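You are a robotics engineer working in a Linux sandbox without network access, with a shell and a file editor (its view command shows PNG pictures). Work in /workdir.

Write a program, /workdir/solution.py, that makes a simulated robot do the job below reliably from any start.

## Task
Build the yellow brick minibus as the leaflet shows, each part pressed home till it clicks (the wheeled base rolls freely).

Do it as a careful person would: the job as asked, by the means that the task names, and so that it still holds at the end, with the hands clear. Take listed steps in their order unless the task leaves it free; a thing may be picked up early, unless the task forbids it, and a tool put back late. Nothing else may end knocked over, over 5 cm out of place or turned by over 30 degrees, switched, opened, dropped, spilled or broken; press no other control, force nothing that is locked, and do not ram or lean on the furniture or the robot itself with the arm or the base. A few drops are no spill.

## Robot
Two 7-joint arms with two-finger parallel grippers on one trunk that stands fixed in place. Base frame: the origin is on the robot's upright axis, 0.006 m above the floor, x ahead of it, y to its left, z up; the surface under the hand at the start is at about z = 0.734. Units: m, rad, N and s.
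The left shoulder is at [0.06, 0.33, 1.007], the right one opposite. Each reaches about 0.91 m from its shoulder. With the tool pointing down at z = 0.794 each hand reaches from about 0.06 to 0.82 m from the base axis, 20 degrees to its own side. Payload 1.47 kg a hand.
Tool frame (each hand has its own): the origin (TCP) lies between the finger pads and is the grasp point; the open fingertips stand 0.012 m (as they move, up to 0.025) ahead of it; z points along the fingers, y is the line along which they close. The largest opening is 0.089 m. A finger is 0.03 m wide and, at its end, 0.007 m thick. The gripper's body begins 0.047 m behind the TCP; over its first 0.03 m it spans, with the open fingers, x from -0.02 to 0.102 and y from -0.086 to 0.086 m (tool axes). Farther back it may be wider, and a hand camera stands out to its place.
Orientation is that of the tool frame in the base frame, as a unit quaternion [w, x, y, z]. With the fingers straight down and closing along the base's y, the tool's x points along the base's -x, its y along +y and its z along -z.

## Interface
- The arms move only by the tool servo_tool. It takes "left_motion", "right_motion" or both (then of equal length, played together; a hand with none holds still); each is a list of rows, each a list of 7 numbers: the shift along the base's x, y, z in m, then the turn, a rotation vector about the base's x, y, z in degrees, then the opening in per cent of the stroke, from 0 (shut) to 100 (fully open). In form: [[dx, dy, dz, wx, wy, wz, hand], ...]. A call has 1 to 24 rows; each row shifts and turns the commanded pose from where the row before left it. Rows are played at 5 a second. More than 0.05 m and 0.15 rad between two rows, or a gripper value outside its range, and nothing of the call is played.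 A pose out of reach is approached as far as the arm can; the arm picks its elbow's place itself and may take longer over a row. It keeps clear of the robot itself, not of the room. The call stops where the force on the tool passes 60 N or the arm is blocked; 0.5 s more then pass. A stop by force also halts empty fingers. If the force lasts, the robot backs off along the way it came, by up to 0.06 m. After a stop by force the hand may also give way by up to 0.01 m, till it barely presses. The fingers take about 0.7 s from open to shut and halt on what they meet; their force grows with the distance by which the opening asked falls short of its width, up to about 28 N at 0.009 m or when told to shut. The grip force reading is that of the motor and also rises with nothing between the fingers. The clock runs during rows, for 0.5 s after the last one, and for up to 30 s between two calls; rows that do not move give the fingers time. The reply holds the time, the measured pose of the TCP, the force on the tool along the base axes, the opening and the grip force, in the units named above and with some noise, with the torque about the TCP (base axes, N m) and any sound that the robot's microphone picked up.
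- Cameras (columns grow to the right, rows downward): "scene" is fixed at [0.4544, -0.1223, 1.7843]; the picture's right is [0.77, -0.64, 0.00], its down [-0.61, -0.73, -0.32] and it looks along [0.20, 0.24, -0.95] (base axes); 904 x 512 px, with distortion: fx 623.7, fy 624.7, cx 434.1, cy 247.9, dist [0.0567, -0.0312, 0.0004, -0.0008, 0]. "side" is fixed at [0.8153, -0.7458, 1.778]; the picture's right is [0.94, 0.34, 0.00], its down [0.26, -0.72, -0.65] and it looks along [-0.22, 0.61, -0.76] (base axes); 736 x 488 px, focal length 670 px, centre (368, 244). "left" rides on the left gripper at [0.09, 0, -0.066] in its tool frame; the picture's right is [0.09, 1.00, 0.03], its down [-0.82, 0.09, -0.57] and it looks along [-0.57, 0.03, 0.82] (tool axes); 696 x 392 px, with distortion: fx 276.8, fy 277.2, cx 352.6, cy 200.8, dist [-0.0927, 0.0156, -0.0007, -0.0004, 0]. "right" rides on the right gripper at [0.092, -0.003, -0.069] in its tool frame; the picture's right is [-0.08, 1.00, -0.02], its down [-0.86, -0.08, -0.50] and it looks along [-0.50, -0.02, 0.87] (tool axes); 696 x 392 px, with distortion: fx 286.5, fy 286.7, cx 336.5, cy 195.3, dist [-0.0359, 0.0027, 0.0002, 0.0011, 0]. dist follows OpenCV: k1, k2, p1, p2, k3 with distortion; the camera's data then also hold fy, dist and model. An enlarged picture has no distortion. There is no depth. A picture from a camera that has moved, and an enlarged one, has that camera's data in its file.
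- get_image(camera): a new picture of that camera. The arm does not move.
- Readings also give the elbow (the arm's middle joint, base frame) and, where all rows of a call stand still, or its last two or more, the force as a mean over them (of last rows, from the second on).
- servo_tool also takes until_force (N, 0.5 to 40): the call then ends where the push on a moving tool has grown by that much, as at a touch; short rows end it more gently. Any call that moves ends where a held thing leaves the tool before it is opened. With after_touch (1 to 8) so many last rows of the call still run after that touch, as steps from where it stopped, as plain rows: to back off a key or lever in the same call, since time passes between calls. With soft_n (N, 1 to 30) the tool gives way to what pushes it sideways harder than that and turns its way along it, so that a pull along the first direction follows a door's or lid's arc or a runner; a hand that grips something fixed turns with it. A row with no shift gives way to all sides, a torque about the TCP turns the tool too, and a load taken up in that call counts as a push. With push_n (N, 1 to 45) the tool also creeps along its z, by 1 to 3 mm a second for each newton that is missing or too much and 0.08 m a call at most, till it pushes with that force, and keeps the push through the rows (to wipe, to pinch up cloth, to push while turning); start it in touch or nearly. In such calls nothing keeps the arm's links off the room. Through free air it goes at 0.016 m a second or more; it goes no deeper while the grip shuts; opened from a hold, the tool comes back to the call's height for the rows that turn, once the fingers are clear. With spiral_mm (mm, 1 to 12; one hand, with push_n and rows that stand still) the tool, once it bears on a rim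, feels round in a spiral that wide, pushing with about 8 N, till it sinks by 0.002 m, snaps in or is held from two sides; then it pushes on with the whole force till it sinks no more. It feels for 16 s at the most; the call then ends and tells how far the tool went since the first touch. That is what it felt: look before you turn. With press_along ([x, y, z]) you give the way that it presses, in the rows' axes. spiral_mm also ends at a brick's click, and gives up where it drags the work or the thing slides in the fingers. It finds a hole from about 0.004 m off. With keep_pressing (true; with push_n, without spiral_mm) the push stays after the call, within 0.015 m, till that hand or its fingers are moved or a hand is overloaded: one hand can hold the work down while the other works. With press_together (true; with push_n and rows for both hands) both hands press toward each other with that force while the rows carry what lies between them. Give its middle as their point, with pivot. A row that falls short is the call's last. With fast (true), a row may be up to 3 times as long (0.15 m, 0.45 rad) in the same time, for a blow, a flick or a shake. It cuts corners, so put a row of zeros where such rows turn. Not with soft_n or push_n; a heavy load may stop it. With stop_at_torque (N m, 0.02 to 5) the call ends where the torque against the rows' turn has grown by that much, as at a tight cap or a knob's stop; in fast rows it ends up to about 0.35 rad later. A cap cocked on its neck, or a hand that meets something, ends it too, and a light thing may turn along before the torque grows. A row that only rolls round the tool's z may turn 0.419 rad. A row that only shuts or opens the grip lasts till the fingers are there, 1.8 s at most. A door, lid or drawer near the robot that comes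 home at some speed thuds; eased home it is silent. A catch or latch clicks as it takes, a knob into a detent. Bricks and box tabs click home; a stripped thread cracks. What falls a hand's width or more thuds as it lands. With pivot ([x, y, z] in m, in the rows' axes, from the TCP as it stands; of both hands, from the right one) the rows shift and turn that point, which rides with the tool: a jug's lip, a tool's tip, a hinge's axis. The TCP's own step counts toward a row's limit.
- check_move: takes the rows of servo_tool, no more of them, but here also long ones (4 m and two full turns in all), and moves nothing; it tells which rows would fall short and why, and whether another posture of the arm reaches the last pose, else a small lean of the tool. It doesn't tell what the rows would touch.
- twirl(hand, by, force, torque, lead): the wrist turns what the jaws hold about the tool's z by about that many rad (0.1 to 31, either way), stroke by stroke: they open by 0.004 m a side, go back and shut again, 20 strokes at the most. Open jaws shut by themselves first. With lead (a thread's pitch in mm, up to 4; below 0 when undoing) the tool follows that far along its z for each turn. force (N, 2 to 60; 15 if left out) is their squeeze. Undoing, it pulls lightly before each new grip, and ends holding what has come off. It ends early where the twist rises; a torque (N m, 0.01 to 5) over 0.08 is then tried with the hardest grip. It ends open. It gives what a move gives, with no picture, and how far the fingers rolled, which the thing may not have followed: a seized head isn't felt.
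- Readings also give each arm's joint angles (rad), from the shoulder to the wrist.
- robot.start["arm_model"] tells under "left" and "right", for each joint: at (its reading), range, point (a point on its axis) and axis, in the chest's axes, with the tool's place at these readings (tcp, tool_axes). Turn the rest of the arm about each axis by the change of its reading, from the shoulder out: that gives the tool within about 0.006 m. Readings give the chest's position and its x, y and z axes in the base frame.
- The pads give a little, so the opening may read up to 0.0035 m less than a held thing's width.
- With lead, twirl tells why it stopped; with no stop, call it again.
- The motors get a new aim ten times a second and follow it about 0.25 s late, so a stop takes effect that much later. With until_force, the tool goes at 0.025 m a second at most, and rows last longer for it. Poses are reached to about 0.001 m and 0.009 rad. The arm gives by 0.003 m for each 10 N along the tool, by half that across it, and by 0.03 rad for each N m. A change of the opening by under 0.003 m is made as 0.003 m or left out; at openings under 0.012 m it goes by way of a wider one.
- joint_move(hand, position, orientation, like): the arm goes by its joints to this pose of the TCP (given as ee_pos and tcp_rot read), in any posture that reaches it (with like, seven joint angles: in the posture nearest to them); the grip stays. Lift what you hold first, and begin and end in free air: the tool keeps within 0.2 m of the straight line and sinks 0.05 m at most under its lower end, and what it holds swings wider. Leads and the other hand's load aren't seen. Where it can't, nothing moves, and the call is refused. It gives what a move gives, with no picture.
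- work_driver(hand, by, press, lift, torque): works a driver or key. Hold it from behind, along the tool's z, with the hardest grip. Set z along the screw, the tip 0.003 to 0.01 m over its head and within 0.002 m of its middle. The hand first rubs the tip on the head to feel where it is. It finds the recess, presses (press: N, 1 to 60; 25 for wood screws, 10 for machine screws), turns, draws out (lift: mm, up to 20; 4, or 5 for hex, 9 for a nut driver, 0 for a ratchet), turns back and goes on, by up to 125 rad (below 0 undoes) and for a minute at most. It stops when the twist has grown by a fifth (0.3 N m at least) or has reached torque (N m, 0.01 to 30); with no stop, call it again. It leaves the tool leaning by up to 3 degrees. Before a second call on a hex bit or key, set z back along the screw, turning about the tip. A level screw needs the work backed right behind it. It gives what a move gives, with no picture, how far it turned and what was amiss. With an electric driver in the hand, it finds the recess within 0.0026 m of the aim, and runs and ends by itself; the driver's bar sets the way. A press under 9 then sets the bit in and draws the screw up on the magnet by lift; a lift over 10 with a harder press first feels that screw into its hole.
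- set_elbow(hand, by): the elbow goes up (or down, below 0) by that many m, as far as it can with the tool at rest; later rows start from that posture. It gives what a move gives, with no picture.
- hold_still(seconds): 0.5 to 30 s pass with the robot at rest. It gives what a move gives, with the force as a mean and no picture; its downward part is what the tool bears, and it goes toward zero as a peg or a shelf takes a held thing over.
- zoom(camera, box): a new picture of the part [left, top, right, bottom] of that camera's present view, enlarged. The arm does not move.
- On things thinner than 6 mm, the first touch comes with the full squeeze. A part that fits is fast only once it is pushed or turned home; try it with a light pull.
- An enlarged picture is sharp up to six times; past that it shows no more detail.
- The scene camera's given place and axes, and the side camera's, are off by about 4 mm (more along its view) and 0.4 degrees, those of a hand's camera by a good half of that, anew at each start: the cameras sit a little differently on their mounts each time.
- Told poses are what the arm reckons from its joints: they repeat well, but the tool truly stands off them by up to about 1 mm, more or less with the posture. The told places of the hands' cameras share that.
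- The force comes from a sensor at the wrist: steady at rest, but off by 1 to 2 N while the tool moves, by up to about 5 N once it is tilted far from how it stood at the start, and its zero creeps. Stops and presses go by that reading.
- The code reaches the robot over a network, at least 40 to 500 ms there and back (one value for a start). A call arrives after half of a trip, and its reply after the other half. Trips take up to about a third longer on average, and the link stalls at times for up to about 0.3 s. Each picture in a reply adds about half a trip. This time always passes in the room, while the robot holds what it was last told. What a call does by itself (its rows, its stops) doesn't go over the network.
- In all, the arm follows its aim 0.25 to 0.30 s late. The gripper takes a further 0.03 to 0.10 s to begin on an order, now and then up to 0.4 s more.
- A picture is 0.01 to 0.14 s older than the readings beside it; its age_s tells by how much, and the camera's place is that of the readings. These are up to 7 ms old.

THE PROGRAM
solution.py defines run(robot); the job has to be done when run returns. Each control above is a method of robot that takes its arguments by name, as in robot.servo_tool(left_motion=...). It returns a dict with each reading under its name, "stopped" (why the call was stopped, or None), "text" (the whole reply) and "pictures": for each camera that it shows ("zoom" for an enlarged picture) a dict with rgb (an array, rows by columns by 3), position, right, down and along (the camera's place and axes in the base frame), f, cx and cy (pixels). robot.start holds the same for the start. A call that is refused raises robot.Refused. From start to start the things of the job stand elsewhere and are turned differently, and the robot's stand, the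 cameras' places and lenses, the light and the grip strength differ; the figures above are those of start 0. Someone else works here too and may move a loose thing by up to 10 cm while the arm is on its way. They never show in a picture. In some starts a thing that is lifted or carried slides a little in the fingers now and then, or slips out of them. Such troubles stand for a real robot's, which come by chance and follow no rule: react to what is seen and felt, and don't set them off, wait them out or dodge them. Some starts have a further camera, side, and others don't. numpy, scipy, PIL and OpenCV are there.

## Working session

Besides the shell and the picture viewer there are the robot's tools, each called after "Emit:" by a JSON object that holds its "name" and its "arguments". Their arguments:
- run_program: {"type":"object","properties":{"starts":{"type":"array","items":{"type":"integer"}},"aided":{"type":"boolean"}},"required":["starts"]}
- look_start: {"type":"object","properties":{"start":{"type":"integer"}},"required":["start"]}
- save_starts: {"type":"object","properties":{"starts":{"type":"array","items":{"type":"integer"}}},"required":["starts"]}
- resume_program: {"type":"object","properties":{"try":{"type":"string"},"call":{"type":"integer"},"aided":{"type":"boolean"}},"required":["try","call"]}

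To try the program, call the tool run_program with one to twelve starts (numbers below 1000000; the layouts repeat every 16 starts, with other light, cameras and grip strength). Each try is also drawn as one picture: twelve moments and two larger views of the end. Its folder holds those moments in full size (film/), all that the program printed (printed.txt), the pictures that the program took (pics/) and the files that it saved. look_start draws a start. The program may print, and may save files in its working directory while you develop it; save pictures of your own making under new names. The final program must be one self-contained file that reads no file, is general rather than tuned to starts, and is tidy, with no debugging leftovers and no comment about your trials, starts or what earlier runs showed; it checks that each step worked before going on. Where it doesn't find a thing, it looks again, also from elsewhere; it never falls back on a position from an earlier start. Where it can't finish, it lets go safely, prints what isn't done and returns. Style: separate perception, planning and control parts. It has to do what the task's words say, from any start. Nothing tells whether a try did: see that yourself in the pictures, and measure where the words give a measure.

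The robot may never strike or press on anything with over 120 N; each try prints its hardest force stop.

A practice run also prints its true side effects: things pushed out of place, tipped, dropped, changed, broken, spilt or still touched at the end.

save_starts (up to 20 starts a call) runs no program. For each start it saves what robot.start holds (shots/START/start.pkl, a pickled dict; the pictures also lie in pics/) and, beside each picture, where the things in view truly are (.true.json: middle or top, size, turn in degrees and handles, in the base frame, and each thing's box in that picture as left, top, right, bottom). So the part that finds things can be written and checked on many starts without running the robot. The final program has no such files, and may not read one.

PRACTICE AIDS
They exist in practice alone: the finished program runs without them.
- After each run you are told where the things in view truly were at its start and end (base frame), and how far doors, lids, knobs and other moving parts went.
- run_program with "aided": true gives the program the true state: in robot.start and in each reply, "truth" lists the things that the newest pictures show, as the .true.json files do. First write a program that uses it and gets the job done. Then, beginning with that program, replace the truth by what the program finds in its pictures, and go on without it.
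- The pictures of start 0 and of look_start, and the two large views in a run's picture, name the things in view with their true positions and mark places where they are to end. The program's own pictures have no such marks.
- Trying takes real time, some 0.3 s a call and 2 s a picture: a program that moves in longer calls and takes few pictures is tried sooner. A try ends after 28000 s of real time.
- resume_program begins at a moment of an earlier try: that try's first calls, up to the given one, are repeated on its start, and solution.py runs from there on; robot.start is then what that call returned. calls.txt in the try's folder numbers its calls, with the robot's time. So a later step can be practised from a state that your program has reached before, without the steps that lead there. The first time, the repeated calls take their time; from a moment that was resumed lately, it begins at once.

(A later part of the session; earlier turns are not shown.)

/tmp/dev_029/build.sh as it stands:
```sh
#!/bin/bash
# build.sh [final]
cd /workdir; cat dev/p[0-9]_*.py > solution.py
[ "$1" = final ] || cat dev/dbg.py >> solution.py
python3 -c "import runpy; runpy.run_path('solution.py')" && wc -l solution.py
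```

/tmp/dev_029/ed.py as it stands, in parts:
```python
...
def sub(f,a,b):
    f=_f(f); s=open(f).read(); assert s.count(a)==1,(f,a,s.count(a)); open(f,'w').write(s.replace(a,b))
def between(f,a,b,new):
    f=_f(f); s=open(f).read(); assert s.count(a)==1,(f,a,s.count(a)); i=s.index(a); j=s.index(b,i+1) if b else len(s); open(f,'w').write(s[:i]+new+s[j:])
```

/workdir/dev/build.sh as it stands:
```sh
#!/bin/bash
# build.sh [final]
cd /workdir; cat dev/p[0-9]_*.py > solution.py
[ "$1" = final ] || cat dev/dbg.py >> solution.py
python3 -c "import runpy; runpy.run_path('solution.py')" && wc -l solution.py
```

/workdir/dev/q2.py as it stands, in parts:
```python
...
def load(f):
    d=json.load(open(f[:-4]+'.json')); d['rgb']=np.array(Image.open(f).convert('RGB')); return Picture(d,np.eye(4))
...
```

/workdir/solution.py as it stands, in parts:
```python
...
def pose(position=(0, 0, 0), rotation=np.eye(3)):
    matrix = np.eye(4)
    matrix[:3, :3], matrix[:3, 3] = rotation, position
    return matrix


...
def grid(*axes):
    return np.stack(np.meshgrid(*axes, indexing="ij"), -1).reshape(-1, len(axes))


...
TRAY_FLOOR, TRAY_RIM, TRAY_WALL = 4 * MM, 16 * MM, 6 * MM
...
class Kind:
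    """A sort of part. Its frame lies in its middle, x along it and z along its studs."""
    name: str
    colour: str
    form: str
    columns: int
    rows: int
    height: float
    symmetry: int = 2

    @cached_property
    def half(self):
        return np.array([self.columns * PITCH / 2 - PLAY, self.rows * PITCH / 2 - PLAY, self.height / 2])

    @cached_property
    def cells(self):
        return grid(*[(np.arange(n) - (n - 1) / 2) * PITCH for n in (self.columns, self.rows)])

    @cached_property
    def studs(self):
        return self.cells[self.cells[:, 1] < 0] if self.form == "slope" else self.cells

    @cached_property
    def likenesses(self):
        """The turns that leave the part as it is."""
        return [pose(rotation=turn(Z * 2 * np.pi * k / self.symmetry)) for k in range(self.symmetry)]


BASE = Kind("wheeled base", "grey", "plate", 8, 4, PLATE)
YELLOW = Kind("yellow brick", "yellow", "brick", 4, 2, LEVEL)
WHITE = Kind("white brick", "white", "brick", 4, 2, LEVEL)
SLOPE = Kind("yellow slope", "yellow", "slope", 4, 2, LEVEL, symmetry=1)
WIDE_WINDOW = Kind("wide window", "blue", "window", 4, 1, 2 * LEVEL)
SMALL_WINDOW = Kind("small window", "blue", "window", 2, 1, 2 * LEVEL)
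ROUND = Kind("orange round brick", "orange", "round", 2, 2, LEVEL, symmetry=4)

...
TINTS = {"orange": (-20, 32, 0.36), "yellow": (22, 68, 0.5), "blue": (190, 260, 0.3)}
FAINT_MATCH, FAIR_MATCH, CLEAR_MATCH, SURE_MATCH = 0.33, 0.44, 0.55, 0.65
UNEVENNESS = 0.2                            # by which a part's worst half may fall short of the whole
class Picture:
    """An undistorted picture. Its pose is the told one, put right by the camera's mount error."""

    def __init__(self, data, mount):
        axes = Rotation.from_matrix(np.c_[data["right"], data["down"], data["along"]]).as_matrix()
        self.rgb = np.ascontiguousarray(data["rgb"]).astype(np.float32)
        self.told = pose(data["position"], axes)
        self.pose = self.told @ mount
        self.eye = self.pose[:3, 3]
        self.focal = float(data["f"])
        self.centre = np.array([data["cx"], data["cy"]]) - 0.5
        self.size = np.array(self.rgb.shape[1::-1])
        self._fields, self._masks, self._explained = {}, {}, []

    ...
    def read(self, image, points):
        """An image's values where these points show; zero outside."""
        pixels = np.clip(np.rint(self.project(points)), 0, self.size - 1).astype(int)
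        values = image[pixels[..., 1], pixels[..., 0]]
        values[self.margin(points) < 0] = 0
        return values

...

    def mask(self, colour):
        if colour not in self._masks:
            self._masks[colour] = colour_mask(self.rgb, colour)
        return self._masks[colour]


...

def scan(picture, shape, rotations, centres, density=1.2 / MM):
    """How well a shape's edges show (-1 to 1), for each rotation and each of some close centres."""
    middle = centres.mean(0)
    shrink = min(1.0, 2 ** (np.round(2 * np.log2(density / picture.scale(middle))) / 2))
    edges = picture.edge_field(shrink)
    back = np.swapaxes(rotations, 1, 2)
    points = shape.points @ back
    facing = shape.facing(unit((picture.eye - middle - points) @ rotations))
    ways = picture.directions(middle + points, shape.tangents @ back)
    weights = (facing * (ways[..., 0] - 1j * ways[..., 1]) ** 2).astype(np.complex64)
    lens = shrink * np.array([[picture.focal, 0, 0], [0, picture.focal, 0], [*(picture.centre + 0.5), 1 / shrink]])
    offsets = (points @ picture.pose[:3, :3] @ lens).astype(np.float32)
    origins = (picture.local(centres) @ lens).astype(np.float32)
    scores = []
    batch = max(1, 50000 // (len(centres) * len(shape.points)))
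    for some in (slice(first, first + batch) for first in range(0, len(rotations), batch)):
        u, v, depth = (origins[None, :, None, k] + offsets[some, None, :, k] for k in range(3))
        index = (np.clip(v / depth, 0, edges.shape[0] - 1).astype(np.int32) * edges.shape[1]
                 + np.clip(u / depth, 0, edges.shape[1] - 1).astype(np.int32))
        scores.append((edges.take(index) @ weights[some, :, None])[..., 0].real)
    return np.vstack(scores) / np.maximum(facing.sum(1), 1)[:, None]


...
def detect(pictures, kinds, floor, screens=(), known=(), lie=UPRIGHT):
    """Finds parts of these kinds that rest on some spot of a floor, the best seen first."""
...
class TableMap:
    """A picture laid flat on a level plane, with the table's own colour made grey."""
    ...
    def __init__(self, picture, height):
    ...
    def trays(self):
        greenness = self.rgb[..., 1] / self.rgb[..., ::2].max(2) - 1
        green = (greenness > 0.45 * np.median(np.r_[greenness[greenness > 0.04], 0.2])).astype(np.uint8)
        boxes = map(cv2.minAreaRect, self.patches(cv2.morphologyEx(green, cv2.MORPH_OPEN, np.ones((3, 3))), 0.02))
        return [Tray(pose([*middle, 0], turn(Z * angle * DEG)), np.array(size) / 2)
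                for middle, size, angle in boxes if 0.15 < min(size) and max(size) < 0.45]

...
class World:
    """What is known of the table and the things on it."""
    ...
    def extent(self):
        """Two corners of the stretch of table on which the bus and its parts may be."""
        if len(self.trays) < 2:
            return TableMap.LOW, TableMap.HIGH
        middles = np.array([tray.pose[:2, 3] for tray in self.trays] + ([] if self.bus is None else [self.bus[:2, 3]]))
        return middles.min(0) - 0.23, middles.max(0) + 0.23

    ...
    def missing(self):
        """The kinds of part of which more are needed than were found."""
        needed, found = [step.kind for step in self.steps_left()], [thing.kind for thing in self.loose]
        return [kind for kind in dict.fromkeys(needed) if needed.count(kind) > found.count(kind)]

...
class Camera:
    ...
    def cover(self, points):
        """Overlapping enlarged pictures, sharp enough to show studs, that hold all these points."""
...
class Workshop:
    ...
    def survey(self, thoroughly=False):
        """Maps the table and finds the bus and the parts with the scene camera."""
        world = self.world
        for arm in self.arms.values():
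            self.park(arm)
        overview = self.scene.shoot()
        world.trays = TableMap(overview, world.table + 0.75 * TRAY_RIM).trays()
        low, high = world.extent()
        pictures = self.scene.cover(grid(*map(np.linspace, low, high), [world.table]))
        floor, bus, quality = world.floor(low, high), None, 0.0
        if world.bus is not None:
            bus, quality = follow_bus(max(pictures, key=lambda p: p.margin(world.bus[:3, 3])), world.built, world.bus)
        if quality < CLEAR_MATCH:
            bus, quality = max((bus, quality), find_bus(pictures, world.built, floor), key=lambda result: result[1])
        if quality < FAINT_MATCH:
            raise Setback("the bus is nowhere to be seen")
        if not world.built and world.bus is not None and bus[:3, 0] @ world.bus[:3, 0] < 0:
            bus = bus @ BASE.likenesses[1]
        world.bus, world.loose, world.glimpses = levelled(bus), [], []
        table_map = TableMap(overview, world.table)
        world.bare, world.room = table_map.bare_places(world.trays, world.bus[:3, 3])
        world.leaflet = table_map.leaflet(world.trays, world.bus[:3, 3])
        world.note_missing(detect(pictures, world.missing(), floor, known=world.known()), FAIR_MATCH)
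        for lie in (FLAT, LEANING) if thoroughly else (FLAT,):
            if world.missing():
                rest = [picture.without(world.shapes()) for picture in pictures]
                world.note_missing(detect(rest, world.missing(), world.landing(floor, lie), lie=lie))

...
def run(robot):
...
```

```bash
cd /workdir && python3 - <<'E'
import pickle,json,numpy as np
res=pickle.load(open('dev/hues.pkl','rb'))
Y={}
for r in res:
    if r[1] and r[2]=='yellow': Y.setdefault(r[0],[]).append(r[3])
Y={s:np.median(v) for s,v in Y.items()}
for scene in (True,False):
  for c in ('orange','yellow'):
    a=np.array([r[3]-Y[r[0]] for r in res if r[1]==scene and r[2]==c])
    print(scene,c,len(a),np.percentile(a,[0,1,5,50,95,99,100]).round(1),a.std().round(1))
print(sorted([(round(r[3]-Y[r[0]]),r[5]) for r in res if not r[1] and r[2]=='orange'])[-8:])
E
sed -n 1,85p dev/p5_ctl.py; grep -n "TINTS\|colour_mask\|\.mask(\|Picture(" dev/p*.py dev/dbg.py
```

```text
True orange 263 [-21.5 -19.7 -18.6 -16.4 -13.7 -12.3 -10.8] 1.7
True yellow 1302 [-3.1 -1.8 -1.1  0.   1.2  2.1  2.9] 0.7
False orange 263 [-26.  -24.5 -21.7 -17.8 -13.2 -12.1  22. ] 3.6
False yellow 863 [-12.6 -10.   -8.   -3.1   1.4   4.6  36.4] 3.4
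[(-13, 'runs/031_start82/pics/134_zoom.png'), (-13, 'runs/031_start82/pics/263_zoom.png'), (-13, 'runs/040_start120/pics/078_zoom.png'), (-12, 'runs/020_start20/pics/285_zoom.png'), (-12, 'runs/023_start47/pics/328_zoom.png'), (-12, 'runs/031_start79/pics/326_zoom.png'), (-11, 'runs/031_start79/pics/196_zoom.png'), (22, 'runs/026_start46/pics/132_zoom.png')]
# ======================================================================================
# Control
# ======================================================================================

FOLDED = (-0.45, -0.7, 0, 2.35, 0, 1.0, 0)


class Setback(Exception):
    """A step did not work out; it may be tried again."""


class Link:
    """Calls the robot, keeps its latest readings, and counts the parts that clicked and did not pop."""

    def __init__(self, robot):
        self.robot, self.start, self.readings = robot, robot.start, robot.start
        self.clicks = 0

    def call(self, name, **arguments):
        try:
            reply = getattr(self.robot, name)(**arguments)
        except self.robot.Refused as refusal:
            raise Setback(f"the robot refused {name}: {refusal}") from refusal
        sounds = str(reply.get("heard", ""))
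        self.clicks += sounds.count("click") - sounds.count("pop")
        if "left_ee_pos" in reply:
            self.readings = reply
        return reply


class Camera:
    def __init__(self, link, name):
        self.link, self.name = link, name
        self.lens = link.start["pictures"][name]
        self.size = np.array(self.lens["rgb"].shape[1::-1])
        self.mount = np.eye(4)
        self.told = Picture(self.lens, self.mount).told

    def pixels(self, points):
        """Where points show in the camera's own picture, with its distortion."""
        local = apply(inverse(self.told @ self.mount), points)
        flat = np.clip(local[:, :2] / np.maximum(local[:, 2:], 1e-3), -1.7, 1.7)
        k1, k2 = self.lens.get("dist", (0, 0))[:2]
        square = np.minimum((flat ** 2).sum(1, keepdims=True), 2.5)
        return flat * (1 + k1 * square + k2 * square ** 2) * self.lens["f"] + [self.lens["cx"], self.lens["cy"]]

    def shoot(self, low=(0, 0), high=(np.inf, np.inf)):
        low = np.clip(low, 0, self.size - 40)
        box = np.r_[low, np.clip(high, low + 40, self.size)]
        reply = self.link.call("zoom", camera=self.name, box=[int(v) for v in box])
        return Picture(reply["pictures"]["zoom"], self.mount)

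    def look_at(self, points):
        pixels = self.pixels(points)
        return self.shoot(pixels.min(0), pixels.max(0))

    def cover(self, points):
        """Overlapping enlarged pictures, sharp enough to show studs, that hold all these points."""
        pixels = self.pixels(points)
        pixels = pixels[((pixels > 0) & (pixels < self.size)).all(1)]
        if not len(pixels):
            return [self.shoot()]
        scale = self.lens["f"] / length(points.mean(0) - self.told[:3, 3])
        tile, rim = self.size * scale / (1.2 / MM), 0.045 * scale
        extent = np.ptp(pixels, axis=0) + 1
        pace = extent / np.ceil(extent / (tile - 2 * rim))
        middles = pixels.min(0) + (np.unique((pixels - pixels.min(0)) // pace, axis=0) + 0.5) * pace
        return [self.shoot(middle - tile / 2, middle + tile / 2)
                for middle in np.clip(middles, tile / 2, self.size - tile / 2)]


class Arm:
    """One arm with its gripper and camera. Its load is what it holds, placed in the tool frame."""

    def __init__(self, link, side):
        self.link, self.side = link, side
        self.shoulder = np.add(link.start["chest position"], link.start["arm_model"][side]["point"][0])
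        self.camera = Camera(link, side)
        self.bracket = inverse(self.tool) @ self.camera.told
        self.aim, self.tare = self.tool, np.zeros(6)
        self.opening = STROKE
        self.load = self.last_load = None
        self.parked = False

    def reading(self, name):
dev/p2_see.py:5:TINTS = {"orange": (-20, 32, 0.36), "yellow": (22, 68, 0.5), "blue": (190, 260, 0.3)}
dev/p2_see.py:81:            self._masks[colour] = colour_mask(self.rgb, colour)
dev/p2_see.py:85:def colour_mask(rgb, colour):
dev/p2_see.py:87:    if colour not in TINTS:
dev/p2_see.py:89:    first_hue, last_hue, least_saturation = TINTS[colour]
dev/p2_see.py:221:    share = picture.read(picture.mask(kind.colour), points[shown]).mean() if shown.any() else 0.0
dev/p2_see.py:222:    return float(np.interp(share, (0.05, 0.3) if kind.colour in TINTS else (0.5, 0.8), (0, 1)))
dev/p2_see.py:242:    filled = cv2.morphologyEx(picture.mask(kind.colour).astype(np.float32), cv2.MORPH_CLOSE,
dev/p2_see.py:245:    if kind.colour not in TINTS:
dev/p5_ctl.py:37:        self.told = Picture(self.lens, self.mount).told
dev/p5_ctl.py:51:        return Picture(reply["pictures"]["zoom"], self.mount)
```

```bash
cd /workdir/dev && cat > /tmp/e3.py <<'E'
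from ed import *
sub('p2','''FAINT_MATCH, FAIR''','''YELLOW_HUE = 40.0                           # that of the yellow parts, for which these tints hold
FAINT_MATCH, FAIR''')
sub('p2','''    def __init__(self, data, mount):
''','''    def __init__(self, data, mount, hue_shift=0.0):
''')
sub('p2','''        self.told = pose(data["position"], axes)
''','''        self.hue_shift = hue_shift
        self.told = pose(data["position"], axes)
''')
between('p2','    def mask(self, colour):','def scan(','''    @cached_property
    def hsv(self):
        return cv2.cvtColor(cv2.GaussianBlur(self.rgb, (0, 0), 1.2) + 2, cv2.COLOR_RGB2HSV)

    def mask(self, colour):
        if colour not in self._masks:
            self._masks[colour] = colour_mask(self.hsv[..., 0] - self.hue_shift, self.hsv[..., 1], colour)
        return self._masks[colour]


def colour_mask(hue, saturation, colour):
    if colour not in TINTS:
        return saturation < 0.5
    first_hue, last_hue, least_saturation = TINTS[colour]
    return ((hue - first_hue) % 360 < last_hue - first_hue) & (saturation > least_saturation)


def measure_hue_shift(picture, spots):
    """How far the hues are off the usual ones, from spots in the trays, where most warm-coloured parts are yellow."""
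    hue, saturation, _ = picture.read(picture.hsv, spots).T
    shifts = hue[(np.abs(hue - YELLOW_HUE) < 25) & (saturation > 0.6)] - YELLOW_HUE
    return float(np.median(shifts)) if len(shifts) > 500 else 0.0


''')
sub('p5','''        self.mount = np.eye(4)
        self.told''','''        self.mount, self.hue_shift = np.eye(4), 0.0
        self.told''')
sub('p5','return Picture(reply["pictures"]["zoom"], self.mount)','return Picture(reply["pictures"]["zoom"], self.mount, self.hue_shift)')
sub('p6','''        pictures = self.scene.cover(grid(*map(np.linspace, low, high), [world.table]))
        floor, bus, quality = world.floor(low, high), None, 0.0
''','''        floor, bus, quality = world.floor(low, high), None, 0.0
        if not world.built:
            hue_shift = measure_hue_shift(overview, floor[floor[:, 2] > world.table])
            for camera in [self.scene] + [arm.camera for arm in self.arms.values()]:
                camera.hue_shift = hue_shift
        pictures = self.scene.cover(grid(*map(np.linspace, low, high), [world.table]))
''')
E
cat ed.py; PYTHONPATH=. python3 /tmp/e3.py; cd ..; bash dev/build.sh final; diff dev/good_040.py solution.py
cat > dev/q3.py <<'E'
import sys,glob,json,os,re,pickle,numpy as np,cv2
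sys.path.insert(0,'/workdir')
from solution import *
from PIL import Image
res=pickle.load(open('dev/hues.pkl','rb'))
Y,B,D={}, {}, {}
for r in res:
    if r[1] and r[2]=='yellow': Y.setdefault(r[0],[]).append(r[3]); D[r[0]]=os.path.dirname(r[5])
    if r[1] and r[2]=='blue': B.setdefault(r[0],[]).append(r[3])
out=[]
for s in Y:
    f=sorted(glob.glob(D[s]+'/*zoom.png'))[0]
    d=json.load(open(f[:-4]+'.json')); d['rgb']=np.array(Image.open(f).convert('RGB')); p=Picture(d,np.eye(4))
    w=World(); w.trays=TableMap(p,w.table+.75*TRAY_RIM).trays(); fl=w.floor(*w.extent()); sp=fl[fl[:,2]>w.table]
    h,sat,_=p.read(p.hsv,sp).T
    out.append((s,np.median(Y[s])-40,np.median(B[s])-219,measure_hue_shift(p,sp),((abs(h-40)<25)&(sat>.6)).sum(),len(w.trays)))
o=np.array(out); print('corr blue/yellow',np.corrcoef(o[:,1],o[:,2])[0,1], 'blue - shift', np.percentile(o[:,2]+219-o[:,3],[0,50,100]))
print('err',np.percentile(o[:,3]-o[:,1],[0,5,50,95,100]).round(1),'count',np.percentile(o[:,4],[0,5,50,100]),'trays',o[:,5].min(),o[:,5].max())
print(measure_hue_shift(p,np.zeros((0,3))))
E
python3 dev/q3.py
```

```text
def _f(f): return f if '/' in f else __import__('glob').glob(f'/workdir/dev/{f}*.py')[0]
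def sub(f,a,b):
    f=_f(f); s=open(f).read(); assert s.count(a)==1,(f,a,s.count(a)); open(f,'w').write(s.replace(a,b))
def between(f,a,b,new):
    f=_f(f); s=open(f).read(); assert s.count(a)==1,(f,a,s.count(a)); i=s.index(a); j=s.index(b,i+1) if b else len(s); open(f,'w').write(s[:i]+new+s[j:])
2178 solution.py
391a392
> YELLOW_HUE = 40.0                           # that of the yellow parts, for which these tints hold
399c400
<     def __init__(self, data, mount):
---
>     def __init__(self, data, mount, hue_shift=0.0):
401a403
>         self.hue_shift = hue_shift
464a467,470
>     @cached_property
>     def hsv(self):
>         return cv2.cvtColor(cv2.GaussianBlur(self.rgb, (0, 0), 1.2) + 2, cv2.COLOR_RGB2HSV)
> 
467c473
<             self._masks[colour] = colour_mask(self.rgb, colour)
---
>             self._masks[colour] = colour_mask(self.hsv[..., 0] - self.hue_shift, self.hsv[..., 1], colour)
471,472c477
< def colour_mask(rgb, colour):
<     hue, saturation, _ = cv2.split(cv2.cvtColor(cv2.GaussianBlur(rgb, (0, 0), 1.2) + 2, cv2.COLOR_RGB2HSV))
---
> def colour_mask(hue, saturation, colour):
478a484,490
> def measure_hue_shift(picture, spots):
>     """How far the hues are off the usual ones, from spots in the trays, where most warm-coloured parts are yellow."""
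>     hue, saturation, _ = picture.read(picture.hsv, spots).T
>     shifts = hue[(np.abs(hue - YELLOW_HUE) < 25) & (saturation > 0.6)] - YELLOW_HUE
>     return float(np.median(shifts)) if len(shifts) > 500 else 0.0
> 
> 
1445c1457
<         self.mount = np.eye(4)
---
>         self.mount, self.hue_shift = np.eye(4), 0.0
1460c1472
<         return Picture(reply["pictures"]["zoom"], self.mount)
---
>         return Picture(reply["pictures"]["zoom"], self.mount, self.hue_shift)
1699d1710
<         pictures = self.scene.cover(grid(*map(np.linspace, low, high), [world.table]))
1700a1712,1716
>         if not world.built:
>             hue_shift = measure_hue_shift(overview, floor[floor[:, 2] > world.table])
>             for camera in [self.scene] + [arm.camera for arm in self.arms.values()]:
>                 camera.hue_shift = hue_shift
>         pictures = self.scene.cover(grid(*map(np.linspace, low, high), [world.table]))
corr blue/yellow -0.08289567299199314 blue - shift [203.89020157 220.2802372  231.92221832]
err [-1.4 -0.6 -0.2  0.2  0.6] count [2647.   2966.95 3343.   3916.  ] trays 2.0 2.0
0.0
```

```bash
cd /workdir/dev && cat > /tmp/e4.py <<'E'
from ed import *
sub('p2','colour_mask(self.hsv[..., 0] - self.hue_shift, self.hsv[..., 1], colour)','colour_mask(self.hsv, colour, self.hue_shift)')
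sub('p2','''def colour_mask(hue, saturation, colour):
''','''def colour_mask(hsv, colour, hue_shift):
    hue, saturation = hsv[..., 0] - hue_shift * (colour in ("orange", "yellow")), hsv[..., 1]
''')
sub('p2','"""How far the hues are off the usual ones, from spots in the trays, where most warm-coloured parts are yellow."""',
 '"""How far yellow and orange are off their usual hues, from spots in the trays: most such parts are yellow."""')
sub('p2','# that of the yellow parts, for which these tints hold','# the tints hold where the yellow parts show in this hue')
E
PYTHONPATH=. python3 /tmp/e4.py; cd ..; bash dev/build.sh final; awk 'length>120' solution.py
cat > dev/q4.py <<'E'
import sys,glob,json,os,re,pickle,time,numpy as np,cv2
sys.path.insert(0,'/workdir')
from solution import *
from PIL import Image
def load(f,sh=0):
    d=json.load(open(f[:-4]+'.json')); d['rgb']=np.array(Image.open(f).convert('RGB')); return Picture(d,np.eye(4),sh)
for s in (121,87,125,64,46,95,78,104):
    d=sorted(glob.glob(f'runs/*_start{s}'))[-1]
    fs=sorted(glob.glob(d+'/pics/*zoom.png')); run=[fs[0]]
    for f in fs[1:]:
        if json.load(open(f[:-4]+'.json'))['position'][2]<1.35: break
        run.append(f)
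    th=[t for f in glob.glob(f'shots/{s%16}/pics/*.true.json') for t in json.load(open(f))['things'] if 'base' in t['name']]
    p=load(run[0]); w=World(); w.table=th[0]['foot_top_z'][0]; w.trays=TableMap(p,w.table+.75*TRAY_RIM).trays(); fl=w.floor(*w.extent())
    sh=measure_hue_shift(p,fl[fl[:,2]>w.table])
    for h in (0,sh):
        t=time.time(); found=detect([load(f,h) for f in run[1:]],w.missing(),fl)
        print(s,round(h,1),round(time.time()-t,1),'|',' '.join(f'{x.kind.colour[0]}{x.kind.form[0]}{x.quality:.2f}' for x in sorted(found,key=lambda x:x.kind.name)))
E
python3 dev/q4.py
```

```text
2179 solution.py
121 0 5.4 | bw0.69 bw0.70 wb0.71 wb0.68 bw0.76 bw0.72 yb0.75 yb0.72 yb0.71 yb0.73 ys0.75
121 10.2 5.6 | or0.71 bw0.69 bw0.70 wb0.71 wb0.68 bw0.76 bw0.72 yb0.75 yb0.72 yb0.71 yb0.73 ys0.75
87 0 5.7 | or0.66 bw0.72 bw0.65 wb0.63 wb0.61 bw0.69 bw0.66 yb0.73 yb0.72 yb0.71 yb0.70 ys0.73
87 9.2 5.4 | or0.73 bw0.72 bw0.65 wb0.63 wb0.61 bw0.69 bw0.66 yb0.73 yb0.72 yb0.71 yb0.70 ys0.73
125 0 5.1 | or0.65 bw0.69 bw0.69 wb0.61 wb0.59 bw0.72 bw0.69 yb0.76 yb0.75 yb0.74 yb0.74 ys0.74
125 5.7 5.0 | or0.65 bw0.69 bw0.69 wb0.61 wb0.59 bw0.72 bw0.69 yb0.76 yb0.75 yb0.74 yb0.74 ys0.74
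64 0 5.6 | or0.71 bw0.70 bw0.69 wb0.58 wb0.54 bw0.71 bw0.68 yb0.74 yb0.73 yb0.72 yb0.71 ys0.72
64 3.8 6.1 | or0.71 bw0.70 bw0.69 wb0.58 wb0.54 bw0.71 bw0.68 yb0.74 yb0.73 yb0.72 yb0.71 ys0.72
46 0 5.0 | or0.71 bw0.72 bw0.69 wb0.67 wb0.68 bw0.67 bw0.68 yb0.74 yb0.73 yb0.70 yb0.68 ys0.72
46 -9.1 5.0 | or0.71 bw0.72 bw0.69 wb0.67 wb0.68 bw0.67 bw0.68 yb0.74 yb0.73 yb0.70 yb0.68 ys0.72
95 0 5.3 | or0.69 bw0.75 bw0.69 wb0.71 wb0.69 bw0.69 bw0.68 yb0.74 yb0.75 yb0.73 yb0.73 ys0.76
95 -6.0 4.5 | or0.69 bw0.75 bw0.69 wb0.71 wb0.69 bw0.69 bw0.68 yb0.74 yb0.75 yb0.73 yb0.73 ys0.76
78 0 4.3 | or0.71 bw0.74 bw0.64 wb0.69 wb0.67 bw0.71 bw0.67 yb0.72 yb0.71 yb0.68 yb0.67 ys0.74
78 -6.6 4.5 | or0.71 bw0.74 bw0.64 wb0.69 wb0.67 bw0.71 bw0.67 yb0.72 yb0.71 yb0.68 yb0.67 ys0.74
104 0 5.4 | bw0.70 bw0.69 wb0.67 wb0.59 bw0.65 bw0.68 yb0.71 yb0.72 yb0.69 yb0.66 ys0.72
104 -6.1 5.6 | bw0.70 bw0.69 wb0.67 wb0.59 bw0.65 bw0.68 yb0.71 yb0.72 yb0.69 yb0.66 ys0.72
```

Emit:
{"name": "run_program", "arguments": {"starts": [127,129,130,131,132,133,134,135,136,137,138,139]}}

```text
start 127: the program ran to its end; ended at 735 s after 479 calls; force stops 0; side effects: none; picture: runs/041_start127/film.png
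truly, at the start (base frame, m): dark grey wheeled base middle [0.735, 0.144, 0.767], turned 123.0 degrees; yellow two-by-four brick middle [0.772, 0.008, 0.764], turned -22.0 degrees; yellow two-by-four brick middle [0.666, 0.525, 0.764], turned 156.0 degrees; white two-by-four brick middle [0.749, 0.432, 0.764], turned -78.0 degrees; yellow two-by-four sloped brick middle [0.728, -0.094, 0.764], turned -22.0 degrees; blue one-by-four window frame middle [0.638, 0.332, 0.774], turned 62.0 degrees; blue one-by-two window frame middle [0.72, 0.369, 0.774], turned 111.0 degrees; blue one-by-two window frame middle [0.645, -0.183, 0.774], turned 138.0 degrees; blue one-by-four window frame middle [0.665, 0.438, 0.774], turned -152.0 degrees; yellow two-by-four brick middle [0.803, 0.432, 0.764], turned 101.0 degrees; white two-by-four brick middle [0.652, -0.044, 0.764], turned -116.0 degrees; yellow two-by-four brick middle [0.612, 0.48, 0.764], turned -171.0 degrees; orange round brick middle [0.651, -0.13, 0.764], turned 24.0 degrees; left brick tray middle [0.709, 0.44, 0.757], turned -83.0 degrees; toy wheel middle [0.675, 0.163, 0.763], turned to -0.0 degrees (shut 0.0, open 360.0); toy wheel middle [0.729, 0.081, 0.763], turned to -0.0 degrees (shut 0.0, open 360.0)
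truly, at the end (base frame, m): dark grey wheeled base middle [0.471, 0.028, 0.767], turned 90.0 degrees; yellow two-by-four brick middle [0.471, 0.012, 0.85], turned -180.0 degrees; yellow two-by-four brick middle [0.487, 0.06, 0.792], turned 90.0 degrees; white two-by-four brick middle [0.471, 0.044, 0.85], turned -180.0 degrees; yellow two-by-four sloped brick middle [0.471, -0.02, 0.792], turned -90.0 degrees; blue one-by-four window frame middle [0.471, 0.004, 0.821], turned 0.0 degrees; blue one-by-two window frame middle [0.495, 0.044, 0.821], turned 90.0 degrees; blue one-by-two window frame middle [0.447, 0.044, 0.821], turned 90.0 degrees; blue one-by-four window frame middle [0.471, 0.084, 0.821], turned 0.0 degrees; yellow two-by-four brick middle [0.471, 0.076, 0.85], turned -180.0 degrees; white two-by-four brick middle [0.471, 0.012, 0.792], turned 0.0 degrees; yellow two-by-four brick middle [0.455, 0.06, 0.793], turned 90.0 degrees; orange round brick middle [0.471, 0.012, 0.869], turned 0.0 degrees
truly, parts that move: toy wheel turns from 0 (shut) to 360 (open) degrees: -0 at the start, -0.1 to -0 on the way, -0.1 at the end; toy wheel turns from 0 (shut) to 360 (open) degrees: -0 at the start, -0 to -0 on the way, -0 at the end; toy wheel turns from 0 (shut) to 360 (open) degrees: -0 at the start, -0.4 to -0 on the way, -0.4 at the end; toy wheel turns from 0 (shut) to 360 (open) degrees: -0 at the start, -0 to -0 on the way, -0 at the end; toy wheel turns from 0 (shut) to 360 (open) degrees: -0 at the start, -0 to -0 on the way, -0 at the end; toy wheel turns from 0 (shut) to 360 (open) degrees: -0.3 at the start, -0.3 to -0.3 on the way, -0.3 at the end; toy wheel turns from 0 (shut) to 360 (open) degrees: -0.1 at the start, -0.1 to -0.1 on the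 way, -0.1 at the end; toy wheel turns from 0 (shut) to 360 (open) degrees: 0.6 at the start, 0.6 to 0.6 on the way, 0.6 at the end
The right floor brick is on.
The left floor brick is on.
The white floor brick is on.
Setback: the fingers did not get hold of the yellow slope.
The bonnet is on.
The rear window is on.
The right side window is on.
The left side window is on.
The windscreen is on.
The rear roof brick is on.
The white roof brick is on.
The front roof brick is on.
The roof light is on.
The minibus is built.

start 129: the program ran to its end; ended at 875 s after 518 calls; force stops 0; side effects: none; picture: runs/041_start129/film.png
truly, at the start (base frame, m): dark grey wheeled base middle [0.72, 0.135, 0.758], turned 110.0 degrees; yellow two-by-four brick middle [0.63, -0.265, 0.755], turned -64.0 degrees; yellow two-by-four brick middle [0.695, -0.17, 0.755], turned 105.0 degrees; white two-by-four brick middle [0.579, 0.521, 0.755], turned 116.0 degrees; yellow two-by-four sloped brick middle [0.621, -0.055, 0.755], turned 177.0 degrees; blue one-by-four window frame middle [0.678, 0.514, 0.765], turned -78.0 degrees; blue one-by-two window frame middle [0.601, 0.304, 0.765], turned 42.0 degrees; blue one-by-two window frame middle [0.592, -0.219, 0.765], turned 14.0 degrees; blue one-by-four window frame middle [0.638, 0.414, 0.765], turned 75.0 degrees; yellow two-by-four brick middle [0.563, 0.39, 0.755], turned 100.0 degrees; white two-by-four brick middle [0.623, 0.536, 0.755], turned 117.0 degrees; yellow two-by-four brick middle [0.712, 0.307, 0.755], turned 14.0 degrees; orange round brick middle [0.605, -0.166, 0.755], turned -96.0 degrees; left brick tray middle [0.668, 0.43, 0.747], turned -90.0 degrees; toy wheel middle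 [0.665, 0.167, 0.754], turned to 0.0 degrees (shut 0.0, open 360.0); toy wheel middle [0.741, 0.194, 0.754], turned to 0.0 degrees (shut 0.0, open 360.0)
truly, at the end (base frame, m): dark grey wheeled base middle [0.449, 0.019, 0.758], turned 91.0 degrees; yellow two-by-four brick middle [0.432, 0.051, 0.783], turned 91.0 degrees; yellow two-by-four brick middle [0.464, 0.051, 0.783], turned 91.0 degrees; white two-by-four brick middle [0.449, 0.003, 0.783], turned 1.0 degrees; yellow two-by-four sloped brick middle [0.45, -0.029, 0.783], turned -89.0 degrees; blue one-by-four window frame middle [0.448, 0.075, 0.812], turned 1.0 degrees; blue one-by-two window frame middle [0.425, 0.035, 0.812], turned 91.0 degrees; blue one-by-two window frame middle [0.473, 0.035, 0.812], turned 91.0 degrees; blue one-by-four window frame middle [0.449, -0.005, 0.812], turned 1.0 degrees; yellow two-by-four brick middle [0.448, 0.067, 0.841], turned -179.0 degrees; white two-by-four brick middle [0.449, 0.035, 0.841], turned 1.0 degrees; yellow two-by-four brick middle [0.449, 0.003, 0.841], turned -179.0 degrees; orange round brick middle [0.449, 0.003, 0.86], turned -89.0 degrees; left brick tray middle [0.668, 0.43, 0.747], turned -90.0 degrees
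truly, parts that move: toy wheel turns from 0 (shut) to 360 (open) degrees: 0 at the start, 0 to 0 on the way, 0 at the end; toy wheel turns from 0 (shut) to 360 (open) degrees: 0 at the start, 0 to 0 on the way, 0 at the end; toy wheel turns from 0 (shut) to 360 (open) degrees: 0 at the start, 0 to 0 on the way, 0 at the end; toy wheel turns from 0 (shut) to 360 (open) degrees: 0 at the start, 0 to 0 on the way, 0 at the end; toy wheel turns from 0 (shut) to 360 (open) degrees: 7.4 at the start, 7.4 to 7.4 on the way, 7.4 at the end; toy wheel turns from 0 (shut) to 360 (open) degrees: -1.4 at the start, -1.4 to -1.4 on the way, -1.4 at the end; toy wheel turns from 0 (shut) to 360 (open) degrees: -1.9 at the start, -1.9 to -1.9 on the way, -1.9 at the end; toy wheel turns from 0 (shut) to 360 (open) degrees: 6 at the start, 6 to 6 on the way, 6 at the end
The right floor brick is on.
The left floor brick is on.
The white floor brick is on.
The bonnet is on.
Setback: the wide window slipped out of the fingers.
The rear window is on.
The right side window is on.
The left side window is on.
The windscreen is on.
The rear roof brick is on.
The white roof brick is on.
The front roof brick is on.
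The roof light is on.
The minibus is built.

start 130: the program ran to its end; ended at 770 s after 411 calls; force stops 0; side effects: none; picture: runs/041_start130/film.png
truly, at the start (base frame, m): dark grey wheeled base middle [0.69, 0.113, 0.764], turned 74.0 degrees; yellow two-by-four brick middle [0.525, 0.446, 0.762], turned 143.0 degrees; yellow two-by-four brick middle [0.646, 0.258, 0.762], turned -173.0 degrees; white two-by-four brick middle [0.696, -0.218, 0.762], turned -59.0 degrees; yellow two-by-four sloped brick middle [0.782, -0.143, 0.762], turned -12.0 degrees; blue one-by-four window frame middle [0.647, 0.378, 0.771], turned 125.0 degrees; blue one-by-two window frame middle [0.687, 0.313, 0.771], turned -155.0 degrees; blue one-by-two window frame middle [0.635, -0.286, 0.771], turned 36.0 degrees; blue one-by-four window frame middle [0.592, 0.482, 0.771], turned 91.0 degrees; yellow two-by-four brick middle [0.524, 0.36, 0.762], turned 64.0 degrees; white two-by-four brick middle [0.611, 0.553, 0.758], turned 6.0 degrees; yellow two-by-four brick middle [0.688, -0.311, 0.762], turned 18.0 degrees; orange round brick middle [0.609, -0.217, 0.762], turned -90.0 degrees; toy wheel middle [0.637, 0.078, 0.76], turned to 0.0 degrees (shut 0.0, open 360.0); toy wheel middle [0.665, 0.172, 0.76], turned to 0.0 degrees (shut 0.0, open 360.0); right brick tray middle [0.721, -0.176, 0.754], turned -76.0 degrees
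truly, at the end (base frame, m): dark grey wheeled base middle [0.448, 0.057, 0.764], turned 89.0 degrees; yellow two-by-four brick middle [0.464, 0.089, 0.79], turned 89.0 degrees; yellow two-by-four brick middle [0.448, 0.106, 0.847], turned 179.0 degrees; white two-by-four brick middle [0.447, 0.041, 0.79], turned -1.0 degrees; yellow two-by-four sloped brick middle [0.447, 0.009, 0.79], turned -91.0 degrees; blue one-by-four window frame middle [0.449, 0.114, 0.819], turned 179.0 degrees; blue one-by-two window frame middle [0.424, 0.074, 0.819], turned -91.0 degrees; blue one-by-two window frame middle [0.472, 0.073, 0.818], turned 89.0 degrees; blue one-by-four window frame middle [0.447, 0.034, 0.818], turned -1.0 degrees; yellow two-by-four brick middle [0.447, 0.042, 0.847], turned -1.0 degrees; white two-by-four brick middle [0.448, 0.073, 0.847], turned 179.0 degrees; yellow two-by-four brick middle [0.432, 0.09, 0.79], turned 89.0 degrees; orange round brick middle [0.447, 0.042, 0.867], turned -91.0 degrees; left brick tray middle [0.628, 0.386, 0.754], turned -81.0 degrees; toy wheel middle [0.408, 0.107, 0.76], turned to -1.1 degrees (shut 0.0, open 360.0)
truly, parts that move: toy wheel turns from 0 (shut) to 360 (open) degrees: 0 at the start, 0 to 0 on the way, 0 at the end; toy wheel turns from 0 (shut) to 360 (open) degrees: 0 at the start, 0 to 0 on the way, 0 at the end; toy wheel turns from 0 (shut) to 360 (open) degrees: 0 at the start, 0 to 0 on the way, 0 at the end; toy wheel turns from 0 (shut) to 360 (open) degrees: 0 at the start, 0 to 0.6 on the way, 0.6 at the end; toy wheel turns from 0 (shut) to 360 (open) degrees: -0.1 at the start, -0.1 to -0.1 on the way, -0.1 at the end; toy wheel turns from 0 (shut) to 360 (open) degrees: -0.8 at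 the start, -0.8 to -0.8 on the way, -0.8 at the end; toy wheel turns from 0 (shut) to 360 (open) degrees: 1.9 at the start, 1.9 to 1.9 on the way, 1.9 at the end; toy wheel turns from 0 (shut) to 360 (open) degrees: -1.2 at the start, -1.2 to -1.2 on the way, -1.2 at the end
The right floor brick is on.
The left floor brick is on.
The white floor brick is on.
The bonnet is on.
The rear window is on.
The right side window is on.
The left side window is on.
The windscreen is on.
The rear roof brick is on.
The white roof brick is on.
The front roof brick is on.
The roof light is on.
The minibus is built.

start 131: the program ran to its end; ended at 805 s after 436 calls; force stops 0; side effects: none; picture: runs/041_start131/film.png
truly, at the start (base frame, m): dark grey wheeled base middle [0.666, 0.071, 0.766], turned -42.0 degrees; yellow two-by-four brick middle [0.627, 0.356, 0.764], turned -86.0 degrees; yellow two-by-four brick middle [0.627, -0.14, 0.764], turned -92.0 degrees; white two-by-four brick middle [0.726, -0.179, 0.764], turned 172.0 degrees; yellow two-by-four sloped brick middle [0.691, 0.423, 0.764], turned -33.0 degrees; blue one-by-four window frame middle [0.759, 0.419, 0.773], turned 80.0 degrees; blue one-by-two window frame middle [0.674, 0.242, 0.773], turned -15.0 degrees; blue one-by-two window frame middle [0.575, -0.285, 0.773], turned 174.0 degrees; blue one-by-four window frame middle [0.709, 0.311, 0.773], turned -3.0 degrees; yellow two-by-four brick middle [0.814, 0.354, 0.764], turned 152.0 degrees; white two-by-four brick middle [0.731, 0.254, 0.764], turned 115.0 degrees; yellow two-by-four brick middle [0.627, -0.332, 0.764], turned -50.0 degrees; orange round brick middle [0.594, -0.219, 0.764], turned 148.0 degrees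; toy wheel middle [0.656, 0.134, 0.762], turned to -0.0 degrees (shut 0.0, open 360.0); toy wheel middle [0.603, 0.074, 0.762], turned to -0.0 degrees (shut 0.0, open 360.0); right brick tray middle [0.703, -0.241, 0.756], turned -105.0 degrees
truly, at the end (base frame, m): dark grey wheeled base middle [0.461, -0.002, 0.766], turned -89.0 degrees; yellow two-by-four brick middle [0.477, 0.031, 0.792], turned -89.0 degrees; yellow two-by-four brick middle [0.445, 0.03, 0.792], turned -89.0 degrees; white two-by-four brick middle [0.461, -0.018, 0.792], turned -179.0 degrees; yellow two-by-four sloped brick middle [0.462, -0.05, 0.792], turned -89.0 degrees; blue one-by-four window frame middle [0.462, -0.026, 0.82], turned 1.0 degrees; blue one-by-two window frame middle [0.437, 0.014, 0.82], turned -89.0 degrees; blue one-by-two window frame middle [0.485, 0.015, 0.82], turned 91.0 degrees; blue one-by-four window frame middle [0.46, 0.054, 0.82], turned 1.0 degrees; yellow two-by-four brick middle [0.461, -0.018, 0.849], turned 1.0 degrees; white two-by-four brick middle [0.461, 0.014, 0.849], turned 1.0 degrees; yellow two-by-four brick middle [0.46, 0.046, 0.849], turned 1.0 degrees; orange round brick middle [0.461, -0.018, 0.868], turned -179.0 degrees
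truly, parts that move: toy wheel turns from 0 (shut) to 360 (open) degrees: -0 at the start, -0 to -0 on the way, -0 at the end; toy wheel turns from 0 (shut) to 360 (open) degrees: -0 at the start, -0 to -0 on the way, -0 at the end; toy wheel turns from 0 (shut) to 360 (open) degrees: -0 at the start, -0 to -0 on the way, -0 at the end; toy wheel turns from 0 (shut) to 360 (open) degrees: -0 at the start, -0 to -0 on the way, -0 at the end; toy wheel turns from 0 (shut) to 360 (open) degrees: -0.6 at the start, -0.6 to -0.6 on the way, -0.6 at the end; toy wheel turns from 0 (shut) to 360 (open) degrees: 0.3 at the start, 0.3 to 0.3 on the way, 0.3 at the end; toy wheel turns from 0 (shut) to 360 (open) degrees: 0.4 at the start, 0.4 to 0.4 on the way, 0.4 at the end; toy wheel turns from 0 (shut) to 360 (open) degrees: -0.7 at the start, -0.7 to -0.7 on the way, -0.7 at the end
The right floor brick is on.
The left floor brick is on.
The white floor brick is on.
The bonnet is on.
The rear window is on.
The right side window is on.
The left side window is on.
The windscreen is on.
The rear roof brick is on.
Setback: the fingers did not get hold of the white brick.
The white roof brick is on.
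The front roof brick is on.
The roof light is on.
The minibus is built.

start 132: the program ran to its end; ended at 756 s after 385 calls; force stops 0; side effects: none; picture: runs/041_start132/film.png
truly, at the start (base frame, m): dark grey wheeled base middle [0.631, 0.089, 0.761], turned -11.0 degrees; yellow two-by-four brick middle [0.633, 0.468, 0.758], turned -63.0 degrees; yellow two-by-four brick middle [0.732, -0.26, 0.758], turned 156.0 degrees; white two-by-four brick middle [0.7, -0.084, 0.758], turned 124.0 degrees; yellow two-by-four sloped brick middle [0.664, 0.285, 0.758], turned -144.0 degrees; blue one-by-four window frame middle [0.719, 0.454, 0.768], turned -73.0 degrees; blue one-by-two window frame middle [0.703, 0.337, 0.768], turned -97.0 degrees; blue one-by-two window frame middle [0.643, -0.211, 0.768], turned 132.0 degrees; blue one-by-four window frame middle [0.631, 0.38, 0.768], turned 93.0 degrees; yellow two-by-four brick middle [0.567, 0.355, 0.758], turned 110.0 degrees; white two-by-four brick middle [0.561, 0.443, 0.758], turned 115.0 degrees; yellow two-by-four brick middle [0.778, -0.137, 0.758], turned 135.0 degrees; orange round brick middle [0.665, -0.152, 0.758], turned -132.0 degrees; crayons middle [0.611, -0.722, 0.752], turned 2.0 degrees; clay middle [0.722, -0.73, 0.753], turned -79.0 degrees; toy wheel middle [0.591, 0.138, 0.757], turned to 0.0 degrees (shut 0.0, open 360.0)
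truly, at the end (base frame, m): dark grey wheeled base middle [0.48, 0.001, 0.761], turned -90.0 degrees; yellow two-by-four brick middle [0.48, 0.05, 0.844], turned 0.0 degrees; yellow two-by-four brick middle [0.464, 0.033, 0.786], turned -90.0 degrees; white two-by-four brick middle [0.48, 0.018, 0.844], turned 180.0 degrees; yellow two-by-four sloped brick middle [0.48, -0.047, 0.786], turned -90.0 degrees; blue one-by-four window frame middle [0.48, -0.023, 0.815], turned -180.0 degrees; blue one-by-two window frame middle [0.456, 0.017, 0.815], turned -90.0 degrees; blue one-by-two window frame middle [0.504, 0.017, 0.815], turned 90.0 degrees; blue one-by-four window frame middle [0.48, 0.057, 0.815], turned 180.0 degrees; yellow two-by-four brick middle [0.496, 0.033, 0.786], turned 90.0 degrees; white two-by-four brick middle [0.48, -0.015, 0.786], turned 0.0 degrees; yellow two-by-four brick middle [0.48, -0.014, 0.844], turned -180.0 degrees; orange round brick middle [0.48, -0.014, 0.863], turned -90.0 degrees
truly, parts that move: toy wheel turns from 0 (shut) to 360 (open) degrees: 0 at the start, -10.4 to 0 on the way, -9.9 at the end; toy wheel turns from 0 (shut) to 360 (open) degrees: 0 at the start, 0 to 0 on the way, 0 at the end; toy wheel turns from 0 (shut) to 360 (open) degrees: 0 at the start, 0 to 0 on the way, 0 at the end; toy wheel turns from 0 (shut) to 360 (open) degrees: 0 at the start, 0 to 0 on the way, 0 at the end; toy wheel turns from 0 (shut) to 360 (open) degrees: 0 at the start, 0 to 0 on the way, 0 at the end; toy wheel turns from 0 (shut) to 360 (open) degrees: 0.1 at the start, 0.1 to 0.1 on the way, 0.1 at the end; toy wheel turns from 0 (shut) to 360 (open) degrees: -1.2 at the start, -1.2 to -1.2 on the way, -1.2 at the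 end; toy wheel turns from 0 (shut) to 360 (open) degrees: -1.5 at the start, -1.5 to -1.5 on the way, -1.5 at the end
The right floor brick is on.
The left floor brick is on.
The white floor brick is on.
The bonnet is on.
The rear window is on.
The right side window is on.
The left side window is on.
The windscreen is on.
The rear roof brick is on.
The white roof brick is on.
The front roof brick is on.
The roof light is on.
The minibus is built.

start 133: the program ran to its end; ended at 575 s after 352 calls; force stops 0; side effects: none; picture: runs/041_start133/film.png
truly, at the start (base frame, m): dark grey wheeled base middle [0.536, 0.134, 0.768], turned 14.0 degrees; yellow two-by-four brick middle [0.711, 0.486, 0.765], turned -151.0 degrees; yellow two-by-four brick middle [0.645, -0.188, 0.765], turned -134.0 degrees; white two-by-four brick middle [0.688, -0.036, 0.765], turned 120.0 degrees; yellow two-by-four sloped brick middle [0.569, 0.529, 0.765], turned -82.0 degrees; blue one-by-four window frame middle [0.628, 0.435, 0.775], turned -157.0 degrees; blue one-by-two window frame middle [0.587, 0.293, 0.775], turned -116.0 degrees; blue one-by-two window frame middle [0.55, -0.248, 0.775], turned -160.0 degrees; blue one-by-four window frame middle [0.568, 0.393, 0.775], turned 79.0 degrees; yellow two-by-four brick middle [0.588, -0.294, 0.765], turned 10.0 degrees; white two-by-four brick middle [0.666, 0.386, 0.765], turned -129.0 degrees; yellow two-by-four brick middle [0.534, 0.335, 0.765], turned 111.0 degrees; orange round brick middle [0.535, -0.147, 0.765], turned 62.0 degrees; toy wheel middle [0.479, 0.162, 0.764], turned to 0.0 degrees (shut 0.0, open 360.0); right brick tray middle [0.653, -0.148, 0.758], turned -79.0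 degrees; toy wheel middle [0.498, 0.084, 0.764], turned to 0.0 degrees (shut 0.0, open 360.0)
truly, at the end (base frame, m): dark grey wheeled base middle [0.41, 0.09, 0.768], turned -89.0 degrees; yellow two-by-four brick middle [0.409, 0.138, 0.851], turned -178.0 degrees; yellow two-by-four brick middle [0.393, 0.122, 0.793], turned -89.0 degrees; white two-by-four brick middle [0.41, 0.106, 0.851], turned -178.0 degrees; yellow two-by-four sloped brick middle [0.412, 0.042, 0.793], turned -89.0 degrees; blue one-by-four window frame middle [0.411, 0.066, 0.822], turned -178.0 degrees; blue one-by-two window frame middle [0.386, 0.105, 0.822], turned -89.0 degrees; blue one-by-two window frame middle [0.434, 0.107, 0.822], turned -89.0 degrees; blue one-by-four window frame middle [0.409, 0.146, 0.822], turned -179.0 degrees; yellow two-by-four brick middle [0.411, 0.074, 0.851], turned -179.0 degrees; white two-by-four brick middle [0.411, 0.074, 0.793], turned -178.0 degrees; yellow two-by-four brick middle [0.425, 0.122, 0.793], turned 91.0 degrees; orange round brick middle [0.411, 0.074, 0.87], turned 92.0 degrees; crayons middle [0.444, -0.706, 0.759], turned -3.0 degrees; left brick tray middle [0.625, 0.417, 0.758], turned -89.0 degrees; toy wheel middle [0.369, 0.138, 0.764], turned to -4.3 degrees (shut 0.0, open 360.0)
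truly, parts that move: toy wheel turns from 0 (shut) to 360 (open) degrees: 0 at the start, 0 to 0.5 on the way, 0.5 at the end; toy wheel turns from 0 (shut) to 360 (open) degrees: 0 at the start, 0 to 0 on the way, 0 at the end; toy wheel turns from 0 (shut) to 360 (open) degrees: 0 at the start, 0 to 0.4 on the way, 0.4 at the end; toy wheel turns from 0 (shut) to 360 (open) degrees: 0 at the start, -8.1 to 6.5 on the way, -4.3 at the end; toy wheel turns from 0 (shut) to 360 (open) degrees: 0 at the start, 0 to 0.4 on the way, 0.4 at the end; toy wheel turns from 0 (shut) to 360 (open) degrees: 0.6 at the start, 0.6 to 0.6 on the way, 0.6 at the end; toy wheel turns from 0 (shut) to 360 (open) degrees: -0.5 at the start, -0.5 to -0.5 on the way, -0.5 at the end; toy wheel turns from 0 (shut) to 360 (open) degrees: 0.8 at the start, 0.8 to 0.8 on the way, 0.8 at the end
The right floor brick is on.
The left floor brick is on.
The white floor brick is on.
The bonnet is on.
The rear window is on.
The right side window is on.
The left side window is on.
The windscreen is on.
The rear roof brick is on.
The white roof brick is on.
The front roof brick is on.
The roof light is on.
The minibus is built.

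start 134: the program ran to its end; ended at 593 s after 396 calls; force stops 0; side effects: none; picture: runs/041_start134/film.png
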